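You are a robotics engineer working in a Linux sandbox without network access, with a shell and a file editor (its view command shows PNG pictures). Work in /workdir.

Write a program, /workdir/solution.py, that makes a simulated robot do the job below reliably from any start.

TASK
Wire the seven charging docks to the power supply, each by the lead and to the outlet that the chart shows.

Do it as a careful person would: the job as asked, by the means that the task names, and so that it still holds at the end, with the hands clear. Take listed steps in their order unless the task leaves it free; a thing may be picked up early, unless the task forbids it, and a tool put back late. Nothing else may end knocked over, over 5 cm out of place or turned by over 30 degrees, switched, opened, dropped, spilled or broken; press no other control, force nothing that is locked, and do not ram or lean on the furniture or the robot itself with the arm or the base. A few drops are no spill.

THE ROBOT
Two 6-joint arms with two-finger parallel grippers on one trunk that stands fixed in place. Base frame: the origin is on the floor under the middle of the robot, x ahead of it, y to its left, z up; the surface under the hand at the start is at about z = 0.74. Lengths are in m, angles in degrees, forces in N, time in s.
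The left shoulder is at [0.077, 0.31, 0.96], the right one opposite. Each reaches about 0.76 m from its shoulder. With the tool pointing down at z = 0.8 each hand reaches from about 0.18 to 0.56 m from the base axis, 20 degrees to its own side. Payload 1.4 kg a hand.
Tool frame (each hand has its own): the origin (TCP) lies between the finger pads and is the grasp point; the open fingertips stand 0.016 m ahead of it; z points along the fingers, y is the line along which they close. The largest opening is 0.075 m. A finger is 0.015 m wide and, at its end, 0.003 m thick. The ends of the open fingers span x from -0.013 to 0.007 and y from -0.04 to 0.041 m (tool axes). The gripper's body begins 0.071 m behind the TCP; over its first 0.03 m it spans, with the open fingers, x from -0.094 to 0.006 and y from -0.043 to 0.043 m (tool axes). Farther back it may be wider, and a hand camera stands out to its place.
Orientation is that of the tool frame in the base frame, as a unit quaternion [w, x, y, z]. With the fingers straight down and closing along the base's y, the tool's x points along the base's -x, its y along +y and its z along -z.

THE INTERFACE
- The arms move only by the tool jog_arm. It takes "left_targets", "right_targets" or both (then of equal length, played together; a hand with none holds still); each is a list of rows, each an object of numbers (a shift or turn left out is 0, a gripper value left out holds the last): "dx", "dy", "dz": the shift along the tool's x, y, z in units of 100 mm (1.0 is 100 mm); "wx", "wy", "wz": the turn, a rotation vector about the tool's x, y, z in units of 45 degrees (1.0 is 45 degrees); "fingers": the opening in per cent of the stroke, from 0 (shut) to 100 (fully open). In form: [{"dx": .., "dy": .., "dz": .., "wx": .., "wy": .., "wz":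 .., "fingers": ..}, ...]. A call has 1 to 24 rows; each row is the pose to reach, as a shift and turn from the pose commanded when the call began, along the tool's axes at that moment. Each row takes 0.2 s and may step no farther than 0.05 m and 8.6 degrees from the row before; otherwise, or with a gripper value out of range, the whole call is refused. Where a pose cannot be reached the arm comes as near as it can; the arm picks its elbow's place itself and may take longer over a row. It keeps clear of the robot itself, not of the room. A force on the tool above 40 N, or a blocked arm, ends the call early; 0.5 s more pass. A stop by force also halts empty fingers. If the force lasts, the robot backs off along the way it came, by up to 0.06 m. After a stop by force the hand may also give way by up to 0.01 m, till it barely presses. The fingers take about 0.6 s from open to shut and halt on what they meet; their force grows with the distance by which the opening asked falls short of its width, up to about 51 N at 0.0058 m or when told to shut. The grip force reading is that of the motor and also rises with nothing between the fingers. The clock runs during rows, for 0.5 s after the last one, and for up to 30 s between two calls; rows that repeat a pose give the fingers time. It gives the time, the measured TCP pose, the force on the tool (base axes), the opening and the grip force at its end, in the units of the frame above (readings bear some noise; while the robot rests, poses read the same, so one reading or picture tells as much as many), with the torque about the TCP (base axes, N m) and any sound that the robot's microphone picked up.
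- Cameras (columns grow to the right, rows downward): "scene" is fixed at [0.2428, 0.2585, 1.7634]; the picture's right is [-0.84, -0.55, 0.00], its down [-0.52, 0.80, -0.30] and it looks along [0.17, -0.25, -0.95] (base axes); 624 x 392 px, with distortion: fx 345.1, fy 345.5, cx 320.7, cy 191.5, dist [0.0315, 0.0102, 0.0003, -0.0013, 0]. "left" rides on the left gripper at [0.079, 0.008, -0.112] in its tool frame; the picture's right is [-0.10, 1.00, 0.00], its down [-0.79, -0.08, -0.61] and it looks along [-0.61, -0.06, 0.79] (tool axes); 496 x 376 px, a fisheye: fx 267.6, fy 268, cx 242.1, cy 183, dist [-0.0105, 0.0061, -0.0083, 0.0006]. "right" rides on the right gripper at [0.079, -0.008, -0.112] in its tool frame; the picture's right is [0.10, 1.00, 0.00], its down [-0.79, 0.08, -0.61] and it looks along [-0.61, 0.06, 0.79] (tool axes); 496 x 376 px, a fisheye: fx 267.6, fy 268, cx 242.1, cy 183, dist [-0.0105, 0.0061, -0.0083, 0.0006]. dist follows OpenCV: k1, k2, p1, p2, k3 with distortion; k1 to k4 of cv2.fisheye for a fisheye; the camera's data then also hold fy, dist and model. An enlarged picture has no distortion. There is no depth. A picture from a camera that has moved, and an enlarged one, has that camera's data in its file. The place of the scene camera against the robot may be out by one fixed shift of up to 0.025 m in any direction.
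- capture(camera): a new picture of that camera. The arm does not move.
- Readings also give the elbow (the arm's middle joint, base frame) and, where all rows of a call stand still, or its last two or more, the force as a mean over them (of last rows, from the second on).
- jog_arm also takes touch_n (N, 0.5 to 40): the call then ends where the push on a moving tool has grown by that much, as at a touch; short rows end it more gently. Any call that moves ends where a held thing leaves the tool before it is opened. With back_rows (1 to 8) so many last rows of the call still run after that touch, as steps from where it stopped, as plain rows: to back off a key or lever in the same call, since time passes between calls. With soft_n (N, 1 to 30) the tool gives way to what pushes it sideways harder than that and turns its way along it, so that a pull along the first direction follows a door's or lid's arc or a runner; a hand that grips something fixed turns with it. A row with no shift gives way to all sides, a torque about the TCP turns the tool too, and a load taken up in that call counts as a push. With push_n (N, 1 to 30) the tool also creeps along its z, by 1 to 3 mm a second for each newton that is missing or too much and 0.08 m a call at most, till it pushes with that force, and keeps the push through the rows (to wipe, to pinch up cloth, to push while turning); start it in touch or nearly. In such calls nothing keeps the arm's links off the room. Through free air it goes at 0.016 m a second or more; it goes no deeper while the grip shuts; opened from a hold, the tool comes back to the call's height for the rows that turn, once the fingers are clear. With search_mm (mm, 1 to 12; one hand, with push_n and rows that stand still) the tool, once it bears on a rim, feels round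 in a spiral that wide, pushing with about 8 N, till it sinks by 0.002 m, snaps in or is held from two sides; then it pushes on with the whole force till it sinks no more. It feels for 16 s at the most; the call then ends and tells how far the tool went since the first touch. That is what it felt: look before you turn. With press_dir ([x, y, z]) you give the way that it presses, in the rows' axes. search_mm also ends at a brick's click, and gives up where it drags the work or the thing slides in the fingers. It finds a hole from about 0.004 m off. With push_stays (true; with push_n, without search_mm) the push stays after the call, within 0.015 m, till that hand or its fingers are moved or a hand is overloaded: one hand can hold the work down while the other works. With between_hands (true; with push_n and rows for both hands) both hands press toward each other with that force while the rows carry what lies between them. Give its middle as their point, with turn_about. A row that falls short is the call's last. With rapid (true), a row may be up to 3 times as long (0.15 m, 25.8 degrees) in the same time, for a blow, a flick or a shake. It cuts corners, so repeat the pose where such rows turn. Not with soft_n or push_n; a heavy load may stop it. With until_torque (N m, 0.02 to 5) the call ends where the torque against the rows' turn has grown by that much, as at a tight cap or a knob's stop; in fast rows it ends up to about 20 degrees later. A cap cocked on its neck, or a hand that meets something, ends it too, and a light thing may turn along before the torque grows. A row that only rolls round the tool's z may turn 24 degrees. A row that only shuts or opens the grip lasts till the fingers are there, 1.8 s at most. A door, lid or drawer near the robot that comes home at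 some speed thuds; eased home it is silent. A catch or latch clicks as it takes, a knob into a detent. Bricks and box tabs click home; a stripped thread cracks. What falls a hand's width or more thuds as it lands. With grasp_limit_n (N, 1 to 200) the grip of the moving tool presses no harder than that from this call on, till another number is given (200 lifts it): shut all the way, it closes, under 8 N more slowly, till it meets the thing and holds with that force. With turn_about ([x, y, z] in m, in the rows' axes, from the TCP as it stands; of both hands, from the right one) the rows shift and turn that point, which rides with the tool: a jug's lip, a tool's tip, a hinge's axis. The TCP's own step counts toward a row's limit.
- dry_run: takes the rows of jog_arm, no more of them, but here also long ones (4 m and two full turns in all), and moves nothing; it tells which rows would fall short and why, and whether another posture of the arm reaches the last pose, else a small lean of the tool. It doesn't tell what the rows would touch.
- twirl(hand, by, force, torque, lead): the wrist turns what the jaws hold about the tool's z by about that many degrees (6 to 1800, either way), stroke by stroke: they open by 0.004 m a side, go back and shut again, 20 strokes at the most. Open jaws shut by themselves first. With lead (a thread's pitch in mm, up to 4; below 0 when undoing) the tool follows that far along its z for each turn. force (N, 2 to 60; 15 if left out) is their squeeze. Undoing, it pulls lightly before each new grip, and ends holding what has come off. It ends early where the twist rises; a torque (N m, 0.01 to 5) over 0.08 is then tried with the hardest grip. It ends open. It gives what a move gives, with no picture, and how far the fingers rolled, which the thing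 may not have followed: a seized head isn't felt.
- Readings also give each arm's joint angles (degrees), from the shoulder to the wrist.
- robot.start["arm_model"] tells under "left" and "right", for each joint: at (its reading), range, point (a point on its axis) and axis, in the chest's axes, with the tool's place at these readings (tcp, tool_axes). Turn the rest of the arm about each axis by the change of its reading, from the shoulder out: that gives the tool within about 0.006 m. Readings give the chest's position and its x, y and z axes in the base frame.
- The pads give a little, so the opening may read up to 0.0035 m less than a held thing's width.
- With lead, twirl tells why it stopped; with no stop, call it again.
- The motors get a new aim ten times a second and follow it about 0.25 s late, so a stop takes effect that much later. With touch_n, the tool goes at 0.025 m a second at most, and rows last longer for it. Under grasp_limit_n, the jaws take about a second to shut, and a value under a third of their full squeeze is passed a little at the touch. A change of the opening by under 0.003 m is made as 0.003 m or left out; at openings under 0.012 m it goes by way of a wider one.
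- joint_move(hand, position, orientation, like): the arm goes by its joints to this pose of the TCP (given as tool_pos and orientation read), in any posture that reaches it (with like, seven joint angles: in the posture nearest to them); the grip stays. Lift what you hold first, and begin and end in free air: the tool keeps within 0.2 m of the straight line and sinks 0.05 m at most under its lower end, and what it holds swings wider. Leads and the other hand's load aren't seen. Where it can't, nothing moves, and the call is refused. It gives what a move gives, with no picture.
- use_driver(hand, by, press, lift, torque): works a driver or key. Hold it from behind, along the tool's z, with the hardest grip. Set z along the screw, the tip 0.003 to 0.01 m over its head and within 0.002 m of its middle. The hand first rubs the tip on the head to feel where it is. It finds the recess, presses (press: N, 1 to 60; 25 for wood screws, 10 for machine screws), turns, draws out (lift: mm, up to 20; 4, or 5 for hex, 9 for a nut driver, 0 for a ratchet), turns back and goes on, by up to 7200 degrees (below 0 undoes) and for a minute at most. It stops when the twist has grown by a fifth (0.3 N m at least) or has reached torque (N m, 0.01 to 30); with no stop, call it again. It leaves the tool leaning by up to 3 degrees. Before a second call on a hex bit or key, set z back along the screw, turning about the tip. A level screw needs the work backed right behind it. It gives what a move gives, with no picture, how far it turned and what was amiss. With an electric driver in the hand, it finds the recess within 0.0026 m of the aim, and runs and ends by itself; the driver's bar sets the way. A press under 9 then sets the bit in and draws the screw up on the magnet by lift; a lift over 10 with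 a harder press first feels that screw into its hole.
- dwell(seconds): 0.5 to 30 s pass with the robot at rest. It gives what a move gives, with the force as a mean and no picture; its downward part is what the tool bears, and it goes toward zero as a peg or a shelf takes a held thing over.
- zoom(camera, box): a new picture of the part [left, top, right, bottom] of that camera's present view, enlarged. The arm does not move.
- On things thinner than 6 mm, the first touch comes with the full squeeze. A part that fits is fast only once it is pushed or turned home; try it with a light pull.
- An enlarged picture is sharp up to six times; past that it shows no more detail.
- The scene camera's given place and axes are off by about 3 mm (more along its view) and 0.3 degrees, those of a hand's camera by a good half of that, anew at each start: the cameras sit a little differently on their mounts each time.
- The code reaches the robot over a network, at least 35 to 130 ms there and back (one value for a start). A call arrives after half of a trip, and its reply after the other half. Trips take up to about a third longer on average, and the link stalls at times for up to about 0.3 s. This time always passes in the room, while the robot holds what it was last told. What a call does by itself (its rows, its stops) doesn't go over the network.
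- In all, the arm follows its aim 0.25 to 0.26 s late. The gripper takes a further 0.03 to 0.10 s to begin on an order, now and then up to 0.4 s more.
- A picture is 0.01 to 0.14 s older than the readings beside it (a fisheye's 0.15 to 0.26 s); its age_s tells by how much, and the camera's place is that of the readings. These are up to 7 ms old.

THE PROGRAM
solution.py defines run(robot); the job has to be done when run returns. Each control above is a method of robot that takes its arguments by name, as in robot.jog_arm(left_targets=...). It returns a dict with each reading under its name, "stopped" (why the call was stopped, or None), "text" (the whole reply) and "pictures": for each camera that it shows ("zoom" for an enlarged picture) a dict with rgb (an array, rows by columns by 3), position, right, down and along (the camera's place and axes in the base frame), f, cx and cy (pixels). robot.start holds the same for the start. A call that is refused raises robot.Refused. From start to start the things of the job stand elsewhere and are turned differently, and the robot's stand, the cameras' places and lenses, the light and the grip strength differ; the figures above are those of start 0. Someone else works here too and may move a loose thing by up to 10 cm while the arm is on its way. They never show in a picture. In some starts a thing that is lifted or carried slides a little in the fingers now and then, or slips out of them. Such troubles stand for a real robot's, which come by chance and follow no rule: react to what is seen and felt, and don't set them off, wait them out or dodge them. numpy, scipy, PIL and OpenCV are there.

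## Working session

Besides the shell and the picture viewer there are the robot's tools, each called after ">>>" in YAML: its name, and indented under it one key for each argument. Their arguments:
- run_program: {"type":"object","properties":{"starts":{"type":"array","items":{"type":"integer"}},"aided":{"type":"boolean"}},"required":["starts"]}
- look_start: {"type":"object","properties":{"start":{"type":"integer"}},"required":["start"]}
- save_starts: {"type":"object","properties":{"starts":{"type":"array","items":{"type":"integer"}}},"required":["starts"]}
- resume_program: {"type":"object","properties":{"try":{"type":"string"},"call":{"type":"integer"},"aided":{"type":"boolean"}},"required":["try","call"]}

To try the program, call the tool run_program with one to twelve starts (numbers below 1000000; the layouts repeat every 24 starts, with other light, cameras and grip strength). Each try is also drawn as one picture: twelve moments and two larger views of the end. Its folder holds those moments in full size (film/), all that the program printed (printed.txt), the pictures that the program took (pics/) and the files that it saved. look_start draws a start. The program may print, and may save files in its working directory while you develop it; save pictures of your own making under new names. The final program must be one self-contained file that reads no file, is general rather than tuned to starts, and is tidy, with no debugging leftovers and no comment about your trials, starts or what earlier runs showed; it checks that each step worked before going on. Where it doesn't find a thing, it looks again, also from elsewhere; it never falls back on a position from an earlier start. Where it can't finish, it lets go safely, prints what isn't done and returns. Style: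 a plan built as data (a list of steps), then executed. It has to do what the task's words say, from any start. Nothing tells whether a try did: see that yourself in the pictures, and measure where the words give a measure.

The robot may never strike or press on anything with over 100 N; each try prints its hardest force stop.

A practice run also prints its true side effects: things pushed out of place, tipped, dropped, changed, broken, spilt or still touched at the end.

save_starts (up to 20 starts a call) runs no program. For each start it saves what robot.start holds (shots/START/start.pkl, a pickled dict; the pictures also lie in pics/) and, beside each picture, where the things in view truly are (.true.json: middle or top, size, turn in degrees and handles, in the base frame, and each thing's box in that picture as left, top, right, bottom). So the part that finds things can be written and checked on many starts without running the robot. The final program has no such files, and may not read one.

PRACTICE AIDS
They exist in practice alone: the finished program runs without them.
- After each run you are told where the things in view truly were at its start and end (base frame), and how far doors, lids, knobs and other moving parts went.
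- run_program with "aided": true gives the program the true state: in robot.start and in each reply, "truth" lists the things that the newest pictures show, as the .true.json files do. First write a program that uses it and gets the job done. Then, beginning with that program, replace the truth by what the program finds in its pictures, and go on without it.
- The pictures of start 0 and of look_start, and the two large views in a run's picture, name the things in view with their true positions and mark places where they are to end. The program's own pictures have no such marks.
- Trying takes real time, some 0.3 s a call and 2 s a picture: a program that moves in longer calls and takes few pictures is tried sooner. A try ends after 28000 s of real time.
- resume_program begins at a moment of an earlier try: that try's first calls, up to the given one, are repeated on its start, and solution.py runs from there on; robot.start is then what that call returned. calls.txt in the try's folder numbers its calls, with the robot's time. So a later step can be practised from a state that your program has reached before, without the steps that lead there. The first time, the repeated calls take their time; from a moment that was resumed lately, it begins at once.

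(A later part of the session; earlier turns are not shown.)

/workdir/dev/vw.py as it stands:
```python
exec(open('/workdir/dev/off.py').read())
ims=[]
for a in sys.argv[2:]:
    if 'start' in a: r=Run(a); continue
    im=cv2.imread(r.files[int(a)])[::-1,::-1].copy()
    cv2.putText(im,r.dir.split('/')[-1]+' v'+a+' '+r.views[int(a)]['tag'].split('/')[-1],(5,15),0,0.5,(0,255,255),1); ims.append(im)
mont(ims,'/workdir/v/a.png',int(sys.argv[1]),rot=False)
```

```bash
cd /workdir; for s in 0 2 6 7 21; do echo "## $s"; grep -B5 "fingers missed" runs/014_start$s/printed.txt | grep -v "^--\|survey\|=====\|TROUBLE" | cut -c1-170; done | head -90
```

```text
## 0
[c346 v82] choice left (-71.4 153.4 -19.4 h44.3 p-3.5) hold (12.0 0.0 -15.5 h0.0 p0.0) direct True cover 0.20
[c348 v83] hover (-70.9 151.4 -17.9 h43.9 p-2.5) 0.85 (-73.3 149.3 -15.2 h43.8 p-5.2) 0.81 (-77.1 145.9 -10.8 h43.9 p-9.0) 0.70
[c352 v83] down [ 3.43 -1.65  4.4 ]
[c353 v83] grip 0.0034
[c386 v91] choice left (-75.7 145.3 -19.0 h39.9 p-3.5) hold (17.0 0.0 -12.0 h0.0 p0.0) direct True cover 0.20
[c388 v92] hover (-75.9 144.1 -17.8 h39.5 p-3.1) 0.81 (-78.6 142.2 -15.2 h39.3 p-5.6) 0.81 (-83.0 138.7 -10.7 h39.2 p-9.5) 0.56
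[c391 v92] down [ 2.64 -4.1   6.32]
[c392 v92] grip 0.0022
[c401 v94] choice left (-70.1 141.5 -19.1 h36.2 p-3.4) hold (17.0 0.0 -15.5 h0.0 p0.0) direct True cover 0.21
[c403 v95] hover (-69.8 139.1 -17.8 h36.0 p-3.3) 0.85 (-72.2 137.6 -15.4 h35.7 p-5.6) 0.85 (-76.7 134.8 -11.1 h35.4 p-9.4) 0.70
[c407 v95] down [ 3.33 -2.65  4.23]
[c408 v95] grip 0.0031
not done: connect torch dock - the fingers missed the green plug
[c637 v143] choice left (-65.0 141.3 -18.9 h34.0 p-3.6) hold (17.0 0.0 -15.5 h0.0 p0.0) direct True cover 0.23
[c639 v144] hover (-64.1 139.6 -17.8 h33.6 p-3.4) 0.87 (-67.0 137.9 -15.0 h33.4 p-6.1) 0.85 (-72.6 134.4 -9.9 h34.1 p-9.3) 0.57
[c641 v144] down [ 3.05 -1.84  4.57]
[c642 v144] grip 0.0031
[c661 v150] choice left (-62.8 139.9 -19.1 h33.1 p-3.1) hold (12.0 0.0 -15.5 h0.0 p0.0) direct True cover 0.23
[c663 v151] hover (-62.1 138.1 -17.8 h33.1 p-2.6) 0.85 (-64.8 136.5 -15.2 h32.7 p-5.1) 0.83 (-69.9 133.3 -10.3 h32.8 p-8.5) 0.54
[c666 v151] down [ 2.81 -1.16  4.32]
[c667 v151] grip 0.0034
## 2
[c301 v70] choice right (-114.4 -123.2 -18.6 h-42.6 p-1.4) hold (17.0 0.0 -15.5 h0.0 p0.0) direct True cover 0.00
[c303 v71] hover (-114.1 -121.4 -17.5 h-42.3 p-0.2) 0.83 (-116.8 -119.1 -15.0 h-42.5 p-2.5) 0.85 (-118.8 -119.4 -7.4 h-42.4 p-1.7) 0.33
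[c305 v71] down [2.92 2.7  1.73]
[c306 v71] grip 0.0013
[c314 v73] choice right (-105.9 -122.0 -18.2 h-50.2 p-0.8) hold (17.0 0.0 -15.5 h0.0 p0.0) direct True cover 0.00
[c316 v74] hover (-104.8 -119.6 -17.4 h-49.4 p-0.3) 0.85 (-107.4 -116.9 -14.6 h-49.8 p-2.6) 0.83 (-108.2 -118.9 -5.6 h-52.5 p1.9) 0.30
[c318 v74] down [3.04 0.95 2.87]
[c319 v74] grip 0.0014
[c380 v98] choice right (-131.6 163.5 -18.7 h-0.1 p-0.6) hold (17.0 0.0 -15.5 h0.0 p0.0) direct True cover 0.05
[c382 v99] hover (-132.1 165.6 -17.2 h-0.2 p0.1) 0.93 (-134.9 165.3 -15.1 h0.1 p-1.9) 0.93 (-140.5 164.8 -11.0 h0.6 p-5.8) 0.70
[c388 v99] down [3.27 5.42 8.03]
[c389 v99] grip 0.0
[c397 v101] choice right (-130.6 167.9 -18.5 h-0.3 p-0.9) hold (17.0 0.0 -15.5 h0.0 p0.0) direct True cover 0.09
[c399 v102] hover (-131.4 169.2 -16.9 h-0.4 p-0.2) 0.85 (-134.1 169.1 -14.8 h-0.1 p-2.1) 0.85 (-140.0 169.0 -10.0 h0.8 p-4.3) 0.50
[c401 v102] down [3.73 8.59 8.91]
[c402 v102] grip 0.0
[c410 v104] choice right (-129.9 170.2 -18.5 h0.3 p-1.2) hold (12.0 0.0 -15.5 h0.0 p0.0) direct True cover 0.14
[c412 v105] hover (-131.3 171.1 -17.7 h0.1 p-0.4) 0.81 (-134.0 170.9 -15.6 h0.3 p-2.5) 0.81 (-140.3 170.6 -8.5 h1.1 p-0.5) 0.33
[c414 v105] down [3.5  3.77 6.91]
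[c415 v105] grip 0.0
[c423 v107] choice right (-123.2 198.7 -17.5 h-3.3 p0.0) hold (12.0 0.0 -15.5 h0.0 p0.0) direct True cover 0.19
[c425 v108] hover (-124.6 199.6 -17.0 h-3.2 p0.5) 0.83 (-128.1 199.5 -14.4 h-3.0 p-2.3) 0.83 (-132.1 198.3 -6.8 h-4.3 p0.5) 0.20
[c428 v108] down [2.24 3.08 6.47]
[c429 v108] grip 0.003
not done: connect outlet 3 - the fingers missed the blue plug
## 6
[c161 v44] choice right (-54.7 -152.1 -16.8 h-1.0 p-1.1) hold (17.0 0.0 -15.5 h0.0 p0.0) direct True cover 0.00
[c163 v45] hover (-54.7 -150.9 -17.0 h-1.1 p-0.7) 0.87 (-58.4 -151.2 -14.1 h-1.1 p-3.4) 0.87 (-57.6 -153.2 -4.4 h-1.1 p0.0) 0.24
[c165 v45] down [ 2.91 -0.75  1.68]
[c166 v45] grip 0.0
[c174 v47] choice right (-56.6 -163.2 -17.2 h-6.6 p-1.5) hold (17.0 0.0 -15.5 h0.0 p0.0) direct True cover 0.00
[c176 v48] hover (-57.0 -160.5 -16.9 h-6.2 p-0.7) 0.85 (-60.3 -160.5 -14.2 h-6.3 p-3.2) 0.81 (-65.9 -161.4 -6.4 h-7.2 p-0.8) 0.30
[c182 v48] down [-0.61 -0.18 -0.21]
[c183 v48] grip 0.0
[c518 v116] choice right (-45.9 -194.1 -17.9 h-12.3 p-2.6) hold (12.0 0.0 -15.5 h0.0 p0.0) direct True cover 0.00
[c520 v117] hover (-44.7 -192.0 -17.5 h-11.4 p-3.8) 0.81 (-49.1 -191.3 -14.0 h-12.0 p-6.2) 0.80 (-51.5 -190.8 -6.4 h-11.1 p-2.3) 0.28
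[c523 v117] down [6.44 0.18 3.89]
[c524 v117] grip 0.0
[c532 v119] choice right (-37.5 -189.8 -17.7 h-8.0 p-2.2) hold (9.0 0.0 -15.5 h0.0 p0.0) direct True cover 0.00
[c534 v120] hover (-37.5 -194.0 -17.4 h-8.5 p-1.5) 0.94 (-40.5 -193.7 -14.8 h-8.4 p-4.1) 0.94 (-44.7 -192.9 -6.9 h-7.7 p-1.8) 0.26
[c537 v120] down [ 7.04 -0.2   4.04]
[c538 v120] grip 0.0
[c546 v122] choice right (-29.5 -191.0 -17.5 h-8.0 p-2.0) hold (9.0 0.0 -15.5 h0.0 p0.0) direct True cover 0.00
[c548 v123] hover (-32.1 -195.8 -17.4 h-8.7 p-1.4) 1.00 (-34.9 -195.5 -14.9 h-8.6 p-3.9) 1.00 (-37.8 -194.9 -6.6 h-7.8 p-1.5) 0.26
[c550 v123] down [6.67 0.77 4.67]
[c551 v123] grip 0.0
## 7
[c179 v45] choice right (-94.2 -79.3 -17.7 h-19.8 p-0.4) hold (17.0 0.0 -15.5 h0.0 p0.0) direct True cover 0.00
[c181 v46] hover (-94.9 -77.1 -17.1 h-19.3 p0.0) 0.81 (-98.3 -76.3 -14.5 h-19.1 p-2.5) 0.80 (-100.9 -77.0 -6.5 h-20.1 p0.0) 0.26
[c185 v46] down [-0.69 -0.17  1.13]
[c186 v46] grip 0.0016
[c422 v93] choice left (-50.6 -138.4 -15.5 h-27.3 p-0.1) hold (17.0 0.0 -15.5 h0.0 p0.0) direct True cover 0.00
[c424 v94] hover (-52.8 -134.8 -16.1 h-27.1 p-0.4) 1.00 (-55.8 -133.0 -13.4 h-27.3 p-3.1) 1.00 (-60.4 -130.5 -4.8 h-27.9 p0.5) 0.26
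[c429 v94] down [ 1.9  -0.24  4.96]
[c430 v94] grip 0.0
[c704 v150] choice right (3.5 -201.7 -18.9 h-91.1 p-0.6) hold (17.0 0.0 -15.5 h0.0 p0.0) direct True cover 0.00
[c706 v151] hover (2.9 -203.2 -18.0 h-91.0 p0.7) 0.72 (2.9 -197.8 -14.1 h-91.5 p-2.4) 0.72 (3.0 -191.3 -9.5 h-91.8 p-5.4) 0.65
[c708 v151] down [ 1.27 -1.96  9.65]
[c709 v151] grip 0.0
## 21
[c493 v106] choice left (-54.5 123.7 -16.9 h48.9 p-12.4) hold (12.0 0.0 -15.5 h0.0 p0.0) direct True cover 0.24
[c495 v107] hover (-54.6 120.5 -15.3 h48.6 p-13.7) 0.74 (-56.6 118.7 -12.3 h48.1 p-15.7) 0.74 (-59.2 116.0 -7.7 h46.9 p-17.4) 0.48
[c499 v107] down [ 1.56 -0.44  3.66]
[c500 v107] grip 0.0024
```

```bash
cd /workdir; python3 dev/vw.py 4 014_start0 82 83 014_start2 70 71 98 99 014_start6 44 45 116 117 014_start7 45 46
```

```text
(no output)
```

View /workdir/v/a.png

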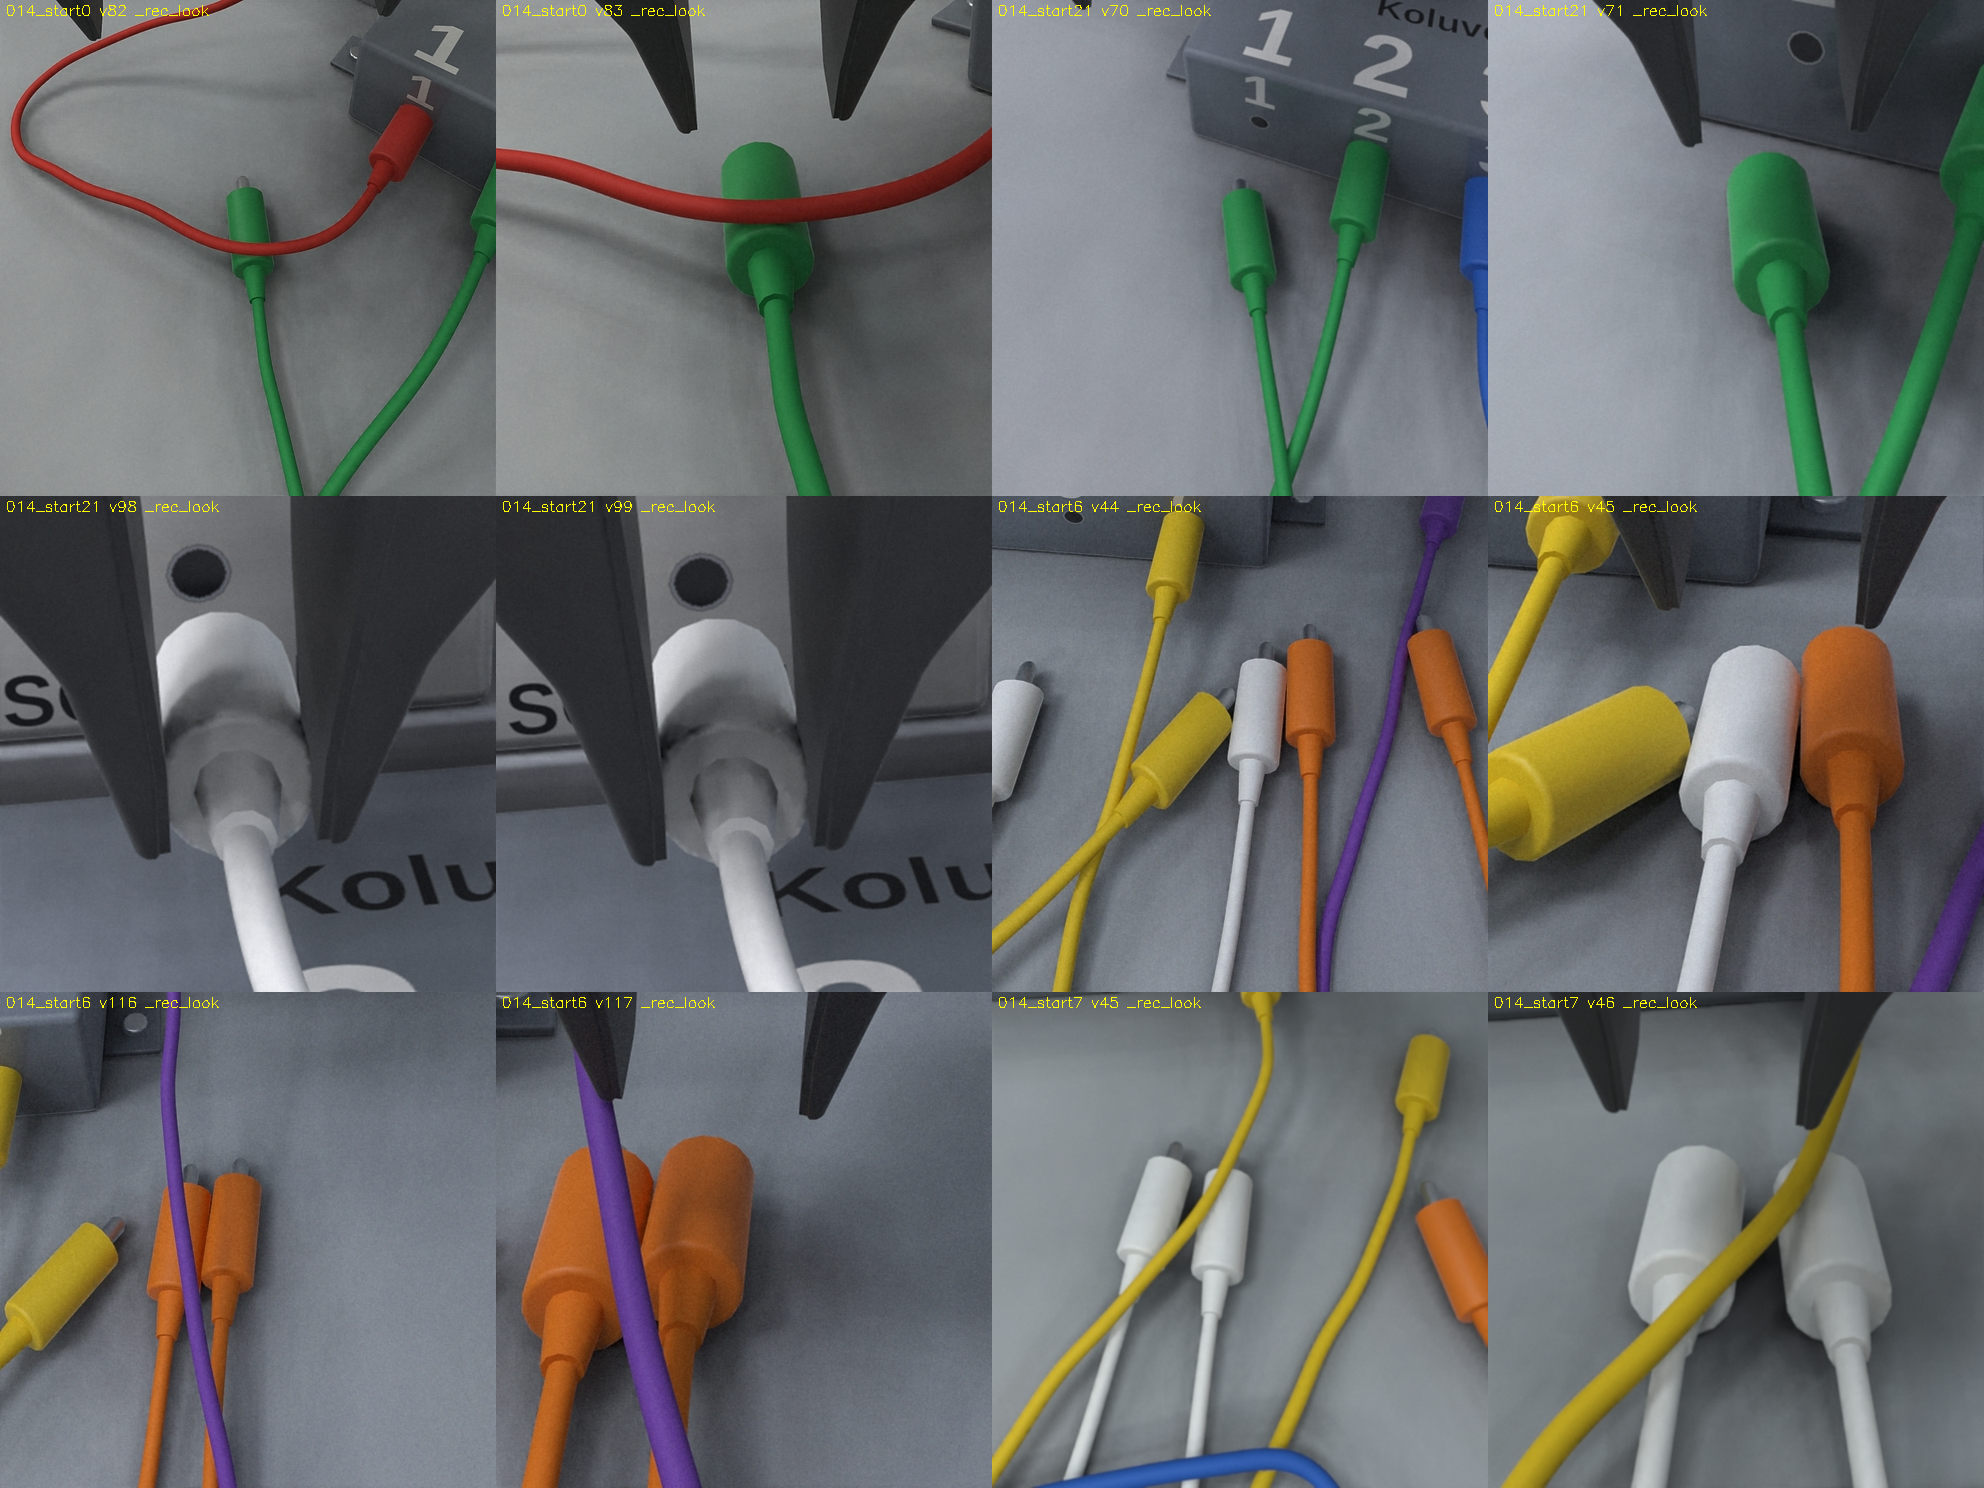

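```bash
cd /workdir; ls; ls src dev; wc -l src/*; cat src/a_base.py src/b_station.py
```

```text
__pycache__
dev
pics
runs
shots
solution.py
src
src_old12
start0
v
dev:
__pycache__
build.sh
cal.pkl
exp1.py
exp2.py
exp3.py
exp4.py
holes0.py
lib0.py
mont.py
off.py
sim0.py
sum.sh
t1.py
t10.py
t11.py
t12.py
t13.py
t14.py
t15.py
t16.py
t17.py
t18.py
t19.py
t2.py
t3.py
t4.py
t5.py
t6.py
t7.py
t8.py
t9.py
tail_rec.py
vw.py

src:
a_base.py
b_station.py
c_plugs.py
d_arm.py
e_cell.py
f_hand.py
g_job.py
  143 src/a_base.py
  122 src/b_station.py
  183 src/c_plugs.py
  288 src/d_arm.py
   70 src/e_cell.py
  188 src/f_hand.py
  327 src/g_job.py
 1321 total
"""Wire seven charging docks to the power supply as the chart shows.

All geometry is in the station frame: its origin is the mouth of outlet 4, x points into the
sockets, y to the left and z up. The hand cameras place themselves in that frame by the sockets
and the print round them, so the errors of the arm's own readings drop out.
"""
import contextlib
import itertools

import cv2
import numpy as np
from scipy import ndimage
from scipy.optimize import least_squares
from scipy.spatial.transform import Rotation

MM = 0.001
DEG = np.pi / 180

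# The docks from left to right, and the chart: outlet, lead, dock.
DOCKS = ("torch", "radio", "scanner", "scrubber", "mister", "battery", "pager")
CHART = ((1, "red", "radio"), (2, "green", "torch"), (3, "blue", "scrubber"),
         (4, "white", "scanner"), (5, "purple", "battery"), (6, "orange", "pager"),
         (7, "yellow", "mister"))

# Sizes of the station.
TABLE = -25 * MM
DOCK_FACE, DOCK_LEVEL = 75 * MM, 55 * MM
SOCKETS = {f"outlet {k + 1}": np.array([0, (3 - k) * 40 * MM, 0]) for k in range(7)}
SOCKETS.update({f"{name} dock": np.array([DOCK_FACE, (3 - k) * 90 * MM, DOCK_LEVEL])
                for k, name in enumerate(DOCKS)})
HOLES = np.array(list(SOCKETS.values()))


def on_station(spots, margin=0.0):
    """Whether spots of the table lie under or behind the supply or the docks' riser."""
    x, y = spots[..., 0] + margin, np.abs(spots[..., 1]) - margin
    return ((x > 0) & (y < 150 * MM)) | (x > 70 * MM)


class Trouble(Exception):
    """A step did not work out; the text says why."""


# ---------------------------------------------------------------------------------- geometry

def pose(rotation=np.eye(3), position=(0, 0, 0)):
    T = np.eye(4)
    T[:3, :3], T[:3, 3] = rotation, position
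    return T


def turn(vector):
    return cv2.Rodrigues(np.asarray(vector, float))[0]


def turn_vector(rotation):
    return Rotation.from_matrix(rotation).as_rotvec()


def squared_up(matrix):
    u, _, v = np.linalg.svd(matrix)
    return u @ v


def unit(vector):
    return vector / np.linalg.norm(vector, axis=-1, keepdims=True)


def apply(T, points):
    return np.asarray(points) @ T[:3, :3].T + T[:3, 3]


def nudged(T, step):
    """T shifted by step[:3] and turned about its own origin by step[3:], in outer axes."""
    return pose(turn(step[3:]) @ T[:3, :3], T[:3, 3] + step[:3])


def shifted(T, shift):
    return pose(T[:3, :3], T[:3, 3] + shift)


def difference(A, B):
    """The step that nudges B to A."""
    return np.r_[A[:3, 3] - B[:3, 3], turn_vector(A[:3, :3] @ B[:3, :3].T)]


def distance(A, B):
    return np.linalg.norm(A[:3, 3] - B[:3, 3])


def tool_pose(position, tilt, heading=0.0):
    """The tool with its fingers leaning by tilt from straight down toward the heading."""
    return pose(turn([0, 0, heading]) @ turn([0, -tilt, 0]) @ np.diag([-1.0, 1.0, -1.0]), position)


def camera_pose(picture):
    axes = np.array([picture["right"], picture["down"], picture["along"]], float).T
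    return pose(squared_up(axes), picture["position"])


class View:
    """An enlarged picture and the pose of its camera."""

    def __init__(self, picture, camera):
        self.rgb = picture["rgb"].astype(np.float32)
        self.grey = np.log(self.rgb.mean(axis=2) + 4)
        self.focal = float(picture["f"])
        self.centre = np.array([picture["cx"], picture["cy"]], float)
        self.camera = camera

    def local(self, points):
        return (np.asarray(points) - self.camera[:3, 3]) @ self.camera[:3, :3]

    def project(self, points):
        local = self.local(points)
        return local[..., :2] / np.maximum(local[..., 2:], 1e-3) * self.focal + self.centre

    def rays(self, pixels):
        flat = (np.asarray(pixels) - self.centre) / self.focal
        return np.concatenate([flat, np.ones_like(flat[..., :1])], axis=-1) @ self.camera[:3, :3].T

    def on_plane(self, pixels, axis, level):
        rays, eye = self.rays(pixels), self.camera[:3, 3]
        return eye + rays * (level - eye[axis]) / rays[..., axis:axis + 1]

    def inside(self, pixels, margin=0):
        size = np.array(self.grey.shape[::-1]) - 1
        return np.all((pixels >= margin) & (pixels <= size - margin), axis=-1)


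def sample(image, pixels):
    """The image's values at pixels of any shape [..., 2]."""
    grid = np.asarray(pixels, np.float32)
    flat = grid.reshape(-1, grid.shape[-2], 2)
    values = cv2.remap(image, flat, None, cv2.INTER_LINEAR, borderMode=cv2.BORDER_REPLICATE)
    return values.reshape(grid.shape[:-1] + image.shape[2:])


def peak_offset(before, at, after):
    """Where a parabola through three values round a peak has its top."""
    return np.clip(0.5 * (before - after) / np.minimum(before - 2 * at + after, -1e-9), -1, 1)


# ------------------------------------------------------------------------ seeing the station

def find_holes(view):
    """The middles of the dark round spots in a picture, in pixels."""
    grey = cv2.GaussianBlur(view.grey, (0, 0), 0.7)
    radii = view.focal * 3 * MM / np.geomspace(0.45, 0.12, 7)
    layers = []
    for radius in radii:
        soft = cv2.GaussianBlur(grey, (0, 0), radius / np.sqrt(2))
        xx, yy, xy = (cv2.Sobel(soft, cv2.CV_32F, *order) for order in ((2, 0), (0, 2), (1, 1)))
        layers.append(radius ** 2 / 16 * (xx + yy - np.sqrt((xx - yy) ** 2 + 4 * xy ** 2)))
    layers = np.array(layers)
    peaks = (layers == ndimage.maximum_filter(layers, size=(3, 5, 5))) & (layers > 0.04)
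    angles = np.linspace(0, 2 * np.pi, 24, endpoint=False)
    fan = np.c_[np.cos(angles), np.sin(angles)][:, None] * np.linspace(0, 1.8, 19)[:, None]
    holes = []
    for layer, row, column in zip(*np.nonzero(peaks)):
        middle, radius = np.array([column, row], float), radii[layer]
        if not view.inside(middle, 1.8 * radius):
            continue
        for _ in range(4):
            profile = sample(grey, middle + radius * fan)
            floor, rim = profile[:, :3].mean(), profile[:, 10:].max(axis=1)
            dark = np.clip(((floor + np.median(rim)) / 2 - profile) / 0.05 + 0.5, 0, 1)
            reach = np.minimum.accumulate(dark, axis=1).sum(axis=1) / 10
            middle = middle + 2 * radius * (reach[:, None] * fan[:, 10]).mean(axis=0)
        waves = np.abs(np.fft.rfft(reach)) / max(reach.sum(), 1e-6)
        if rim.min() - floor > 0.15 and waves[2] < 0.2 and np.linalg.norm(waves[3:]) < 0.04:
            if all(np.hypot(*(other - middle)) > 3 for other in holes):
                holes.append(middle)
    return np.array(holes).reshape(-1, 2)


def find_socket(view, middle, reach=6 * MM):
    """The pixel of a socket that is expected near a point, even if half hidden; else None."""
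    grain = 0.15 * MM
    steps = np.arange(-reach - 4 * MM, reach + 4 * MM, grain)
    face = middle + np.stack(np.broadcast_arrays(0, steps, steps[:, None]), axis=-1)
    patch = cv2.GaussianBlur(sample(view.grey, view.project(face)), (0, 0), 1.5)
    slopes = [cv2.Sobel(patch, cv2.CV_32F, *order) / 8 for order in ((1, 0), (0, 1))]
    size = np.hypot(*slopes)
    count, votes = len(steps), 0
    for angle in np.arange(0, 360, 7.5) * DEG:
        outward = np.array([np.cos(angle), np.sin(angle)])
        radial = np.maximum(slopes[0] * outward[0] + slopes[1] * outward[1], 0)
        vote = (radial / (size + 1e-6)) ** 6 * size / (size + 0.04)
        shift = np.c_[np.eye(2), -outward * 3 * MM / grain]
        votes = votes + cv2.warpAffine(vote.astype(np.float32), shift, (count, count)) / 48
    votes[np.hypot(steps, steps[:, None]) > reach] = 0
    row, column = np.unravel_index(votes.argmax(), votes.shape)
    if votes.max() < 0.3:
        return None
    top = np.maximum(votes[row - 4:row + 5, column - 4:column + 5] - 0.8 * votes.max(), 0)
    return view.project(np.tensordot(top / top.sum(), face[row - 4:row + 5, column - 4:column + 5]))


def fit_camera(view, points, pixels, prior, slack, noise=0.3):
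    """Moves the view's camera till points fall on their pixels, within slack of the prior.

    Returns each point's remaining error in pixels and the information matrix of the fit.
    """
    stiffness = np.diag(1 / np.square(slack))
    for lap in range(8):
        local, axes = view.local(points), view.camera[:3, :3]
        error = pixels - view.project(points)
        slope = np.zeros((len(points), 2, 3))
        slope[:, 0, 0] = slope[:, 1, 1] = 1
        slope[:, :, 2] = -local[:, :2] / local[:, 2:]
        slope = slope @ axes.T * (view.focal / local[:, 2, None, None])
        lever = (points - view.camera[:3, 3])[:, None]
        slope = np.concatenate([-slope, np.cross(slope, lever)], axis=2)
        size = np.linalg.norm(error, axis=1)
        weight = 1 / noise ** 2 / (1 + (size / max(2 * noise, 1.5 * np.median(size))) ** 4)
        seen = np.einsum("n,nij,nik->jk", weight, slope, slope)
        pull = np.einsum("n,nij,ni->j", weight, slope, error)
        pull += stiffness @ difference(prior, view.camera)
        view.camera = nudged(view.camera, np.linalg.solve(seen + stiffness, pull))
    return np.linalg.norm(pixels - view.project(points), axis=1), seen


def pair_up(view, holes, tolerance):
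    """The sockets that a hole lies near in the picture, and those holes."""
    if len(holes) == 0:
        return np.zeros(0, int), holes
    gaps = np.linalg.norm(view.project(HOLES)[:, None] - holes, axis=2)
    near = gaps.min(axis=1) < tolerance
    return np.flatnonzero(near), holes[gaps.argmin(axis=1)[near]]


def recognise_station(view):
    """Places a view by the pattern of the sockets, knowing only roughly how it is turned."""
    holes, prior = find_holes(view), view.camera
    slack = np.r_[[1.0] * 3, [5 * DEG] * 3]
    rays = view.rays(holes)
    flat = rays / rays[:, :1]
    options = []
    for a, b in np.ndindex(len(holes), len(holes)):
        step = flat[a] - flat[b]
        if step[1] < 0.1 or step[1] > 0.32 or abs(step[2]) > 0.3 * step[1]:
            continue
        for k in range(6):
            view.camera = pose(prior[:3, :3], HOLES[k] - flat[a] * 40 * MM / step[1])
            which, pixels = [k, k + 1], holes[[a, b]]
            for tolerance in (0.04, 0.02, 0.01, 0.003):
                fit_camera(view, HOLES[which], pixels, prior, slack)
                which, pixels = pair_up(view, holes, tolerance * view.focal)
                if len(which) < 3:
                    break
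            else:
                if np.sum(which >= 7) >= 1 and np.sum(which < 7) >= 3:
                    options.append((len(which), view.camera, which, pixels))
    view.camera = prior
    if not options:
        return None
    count, camera, which, pixels = max(options, key=lambda option: option[0])
    rivals = [n for n, other, _, _ in options if abs(other[1, 3] - camera[1, 3]) > 20 * MM]
    if count < max([6] + [n + 1 for n in rivals]):
        return None
    view.camera = camera
    return fit_camera(view, HOLES[which], pixels, prior, slack)
```

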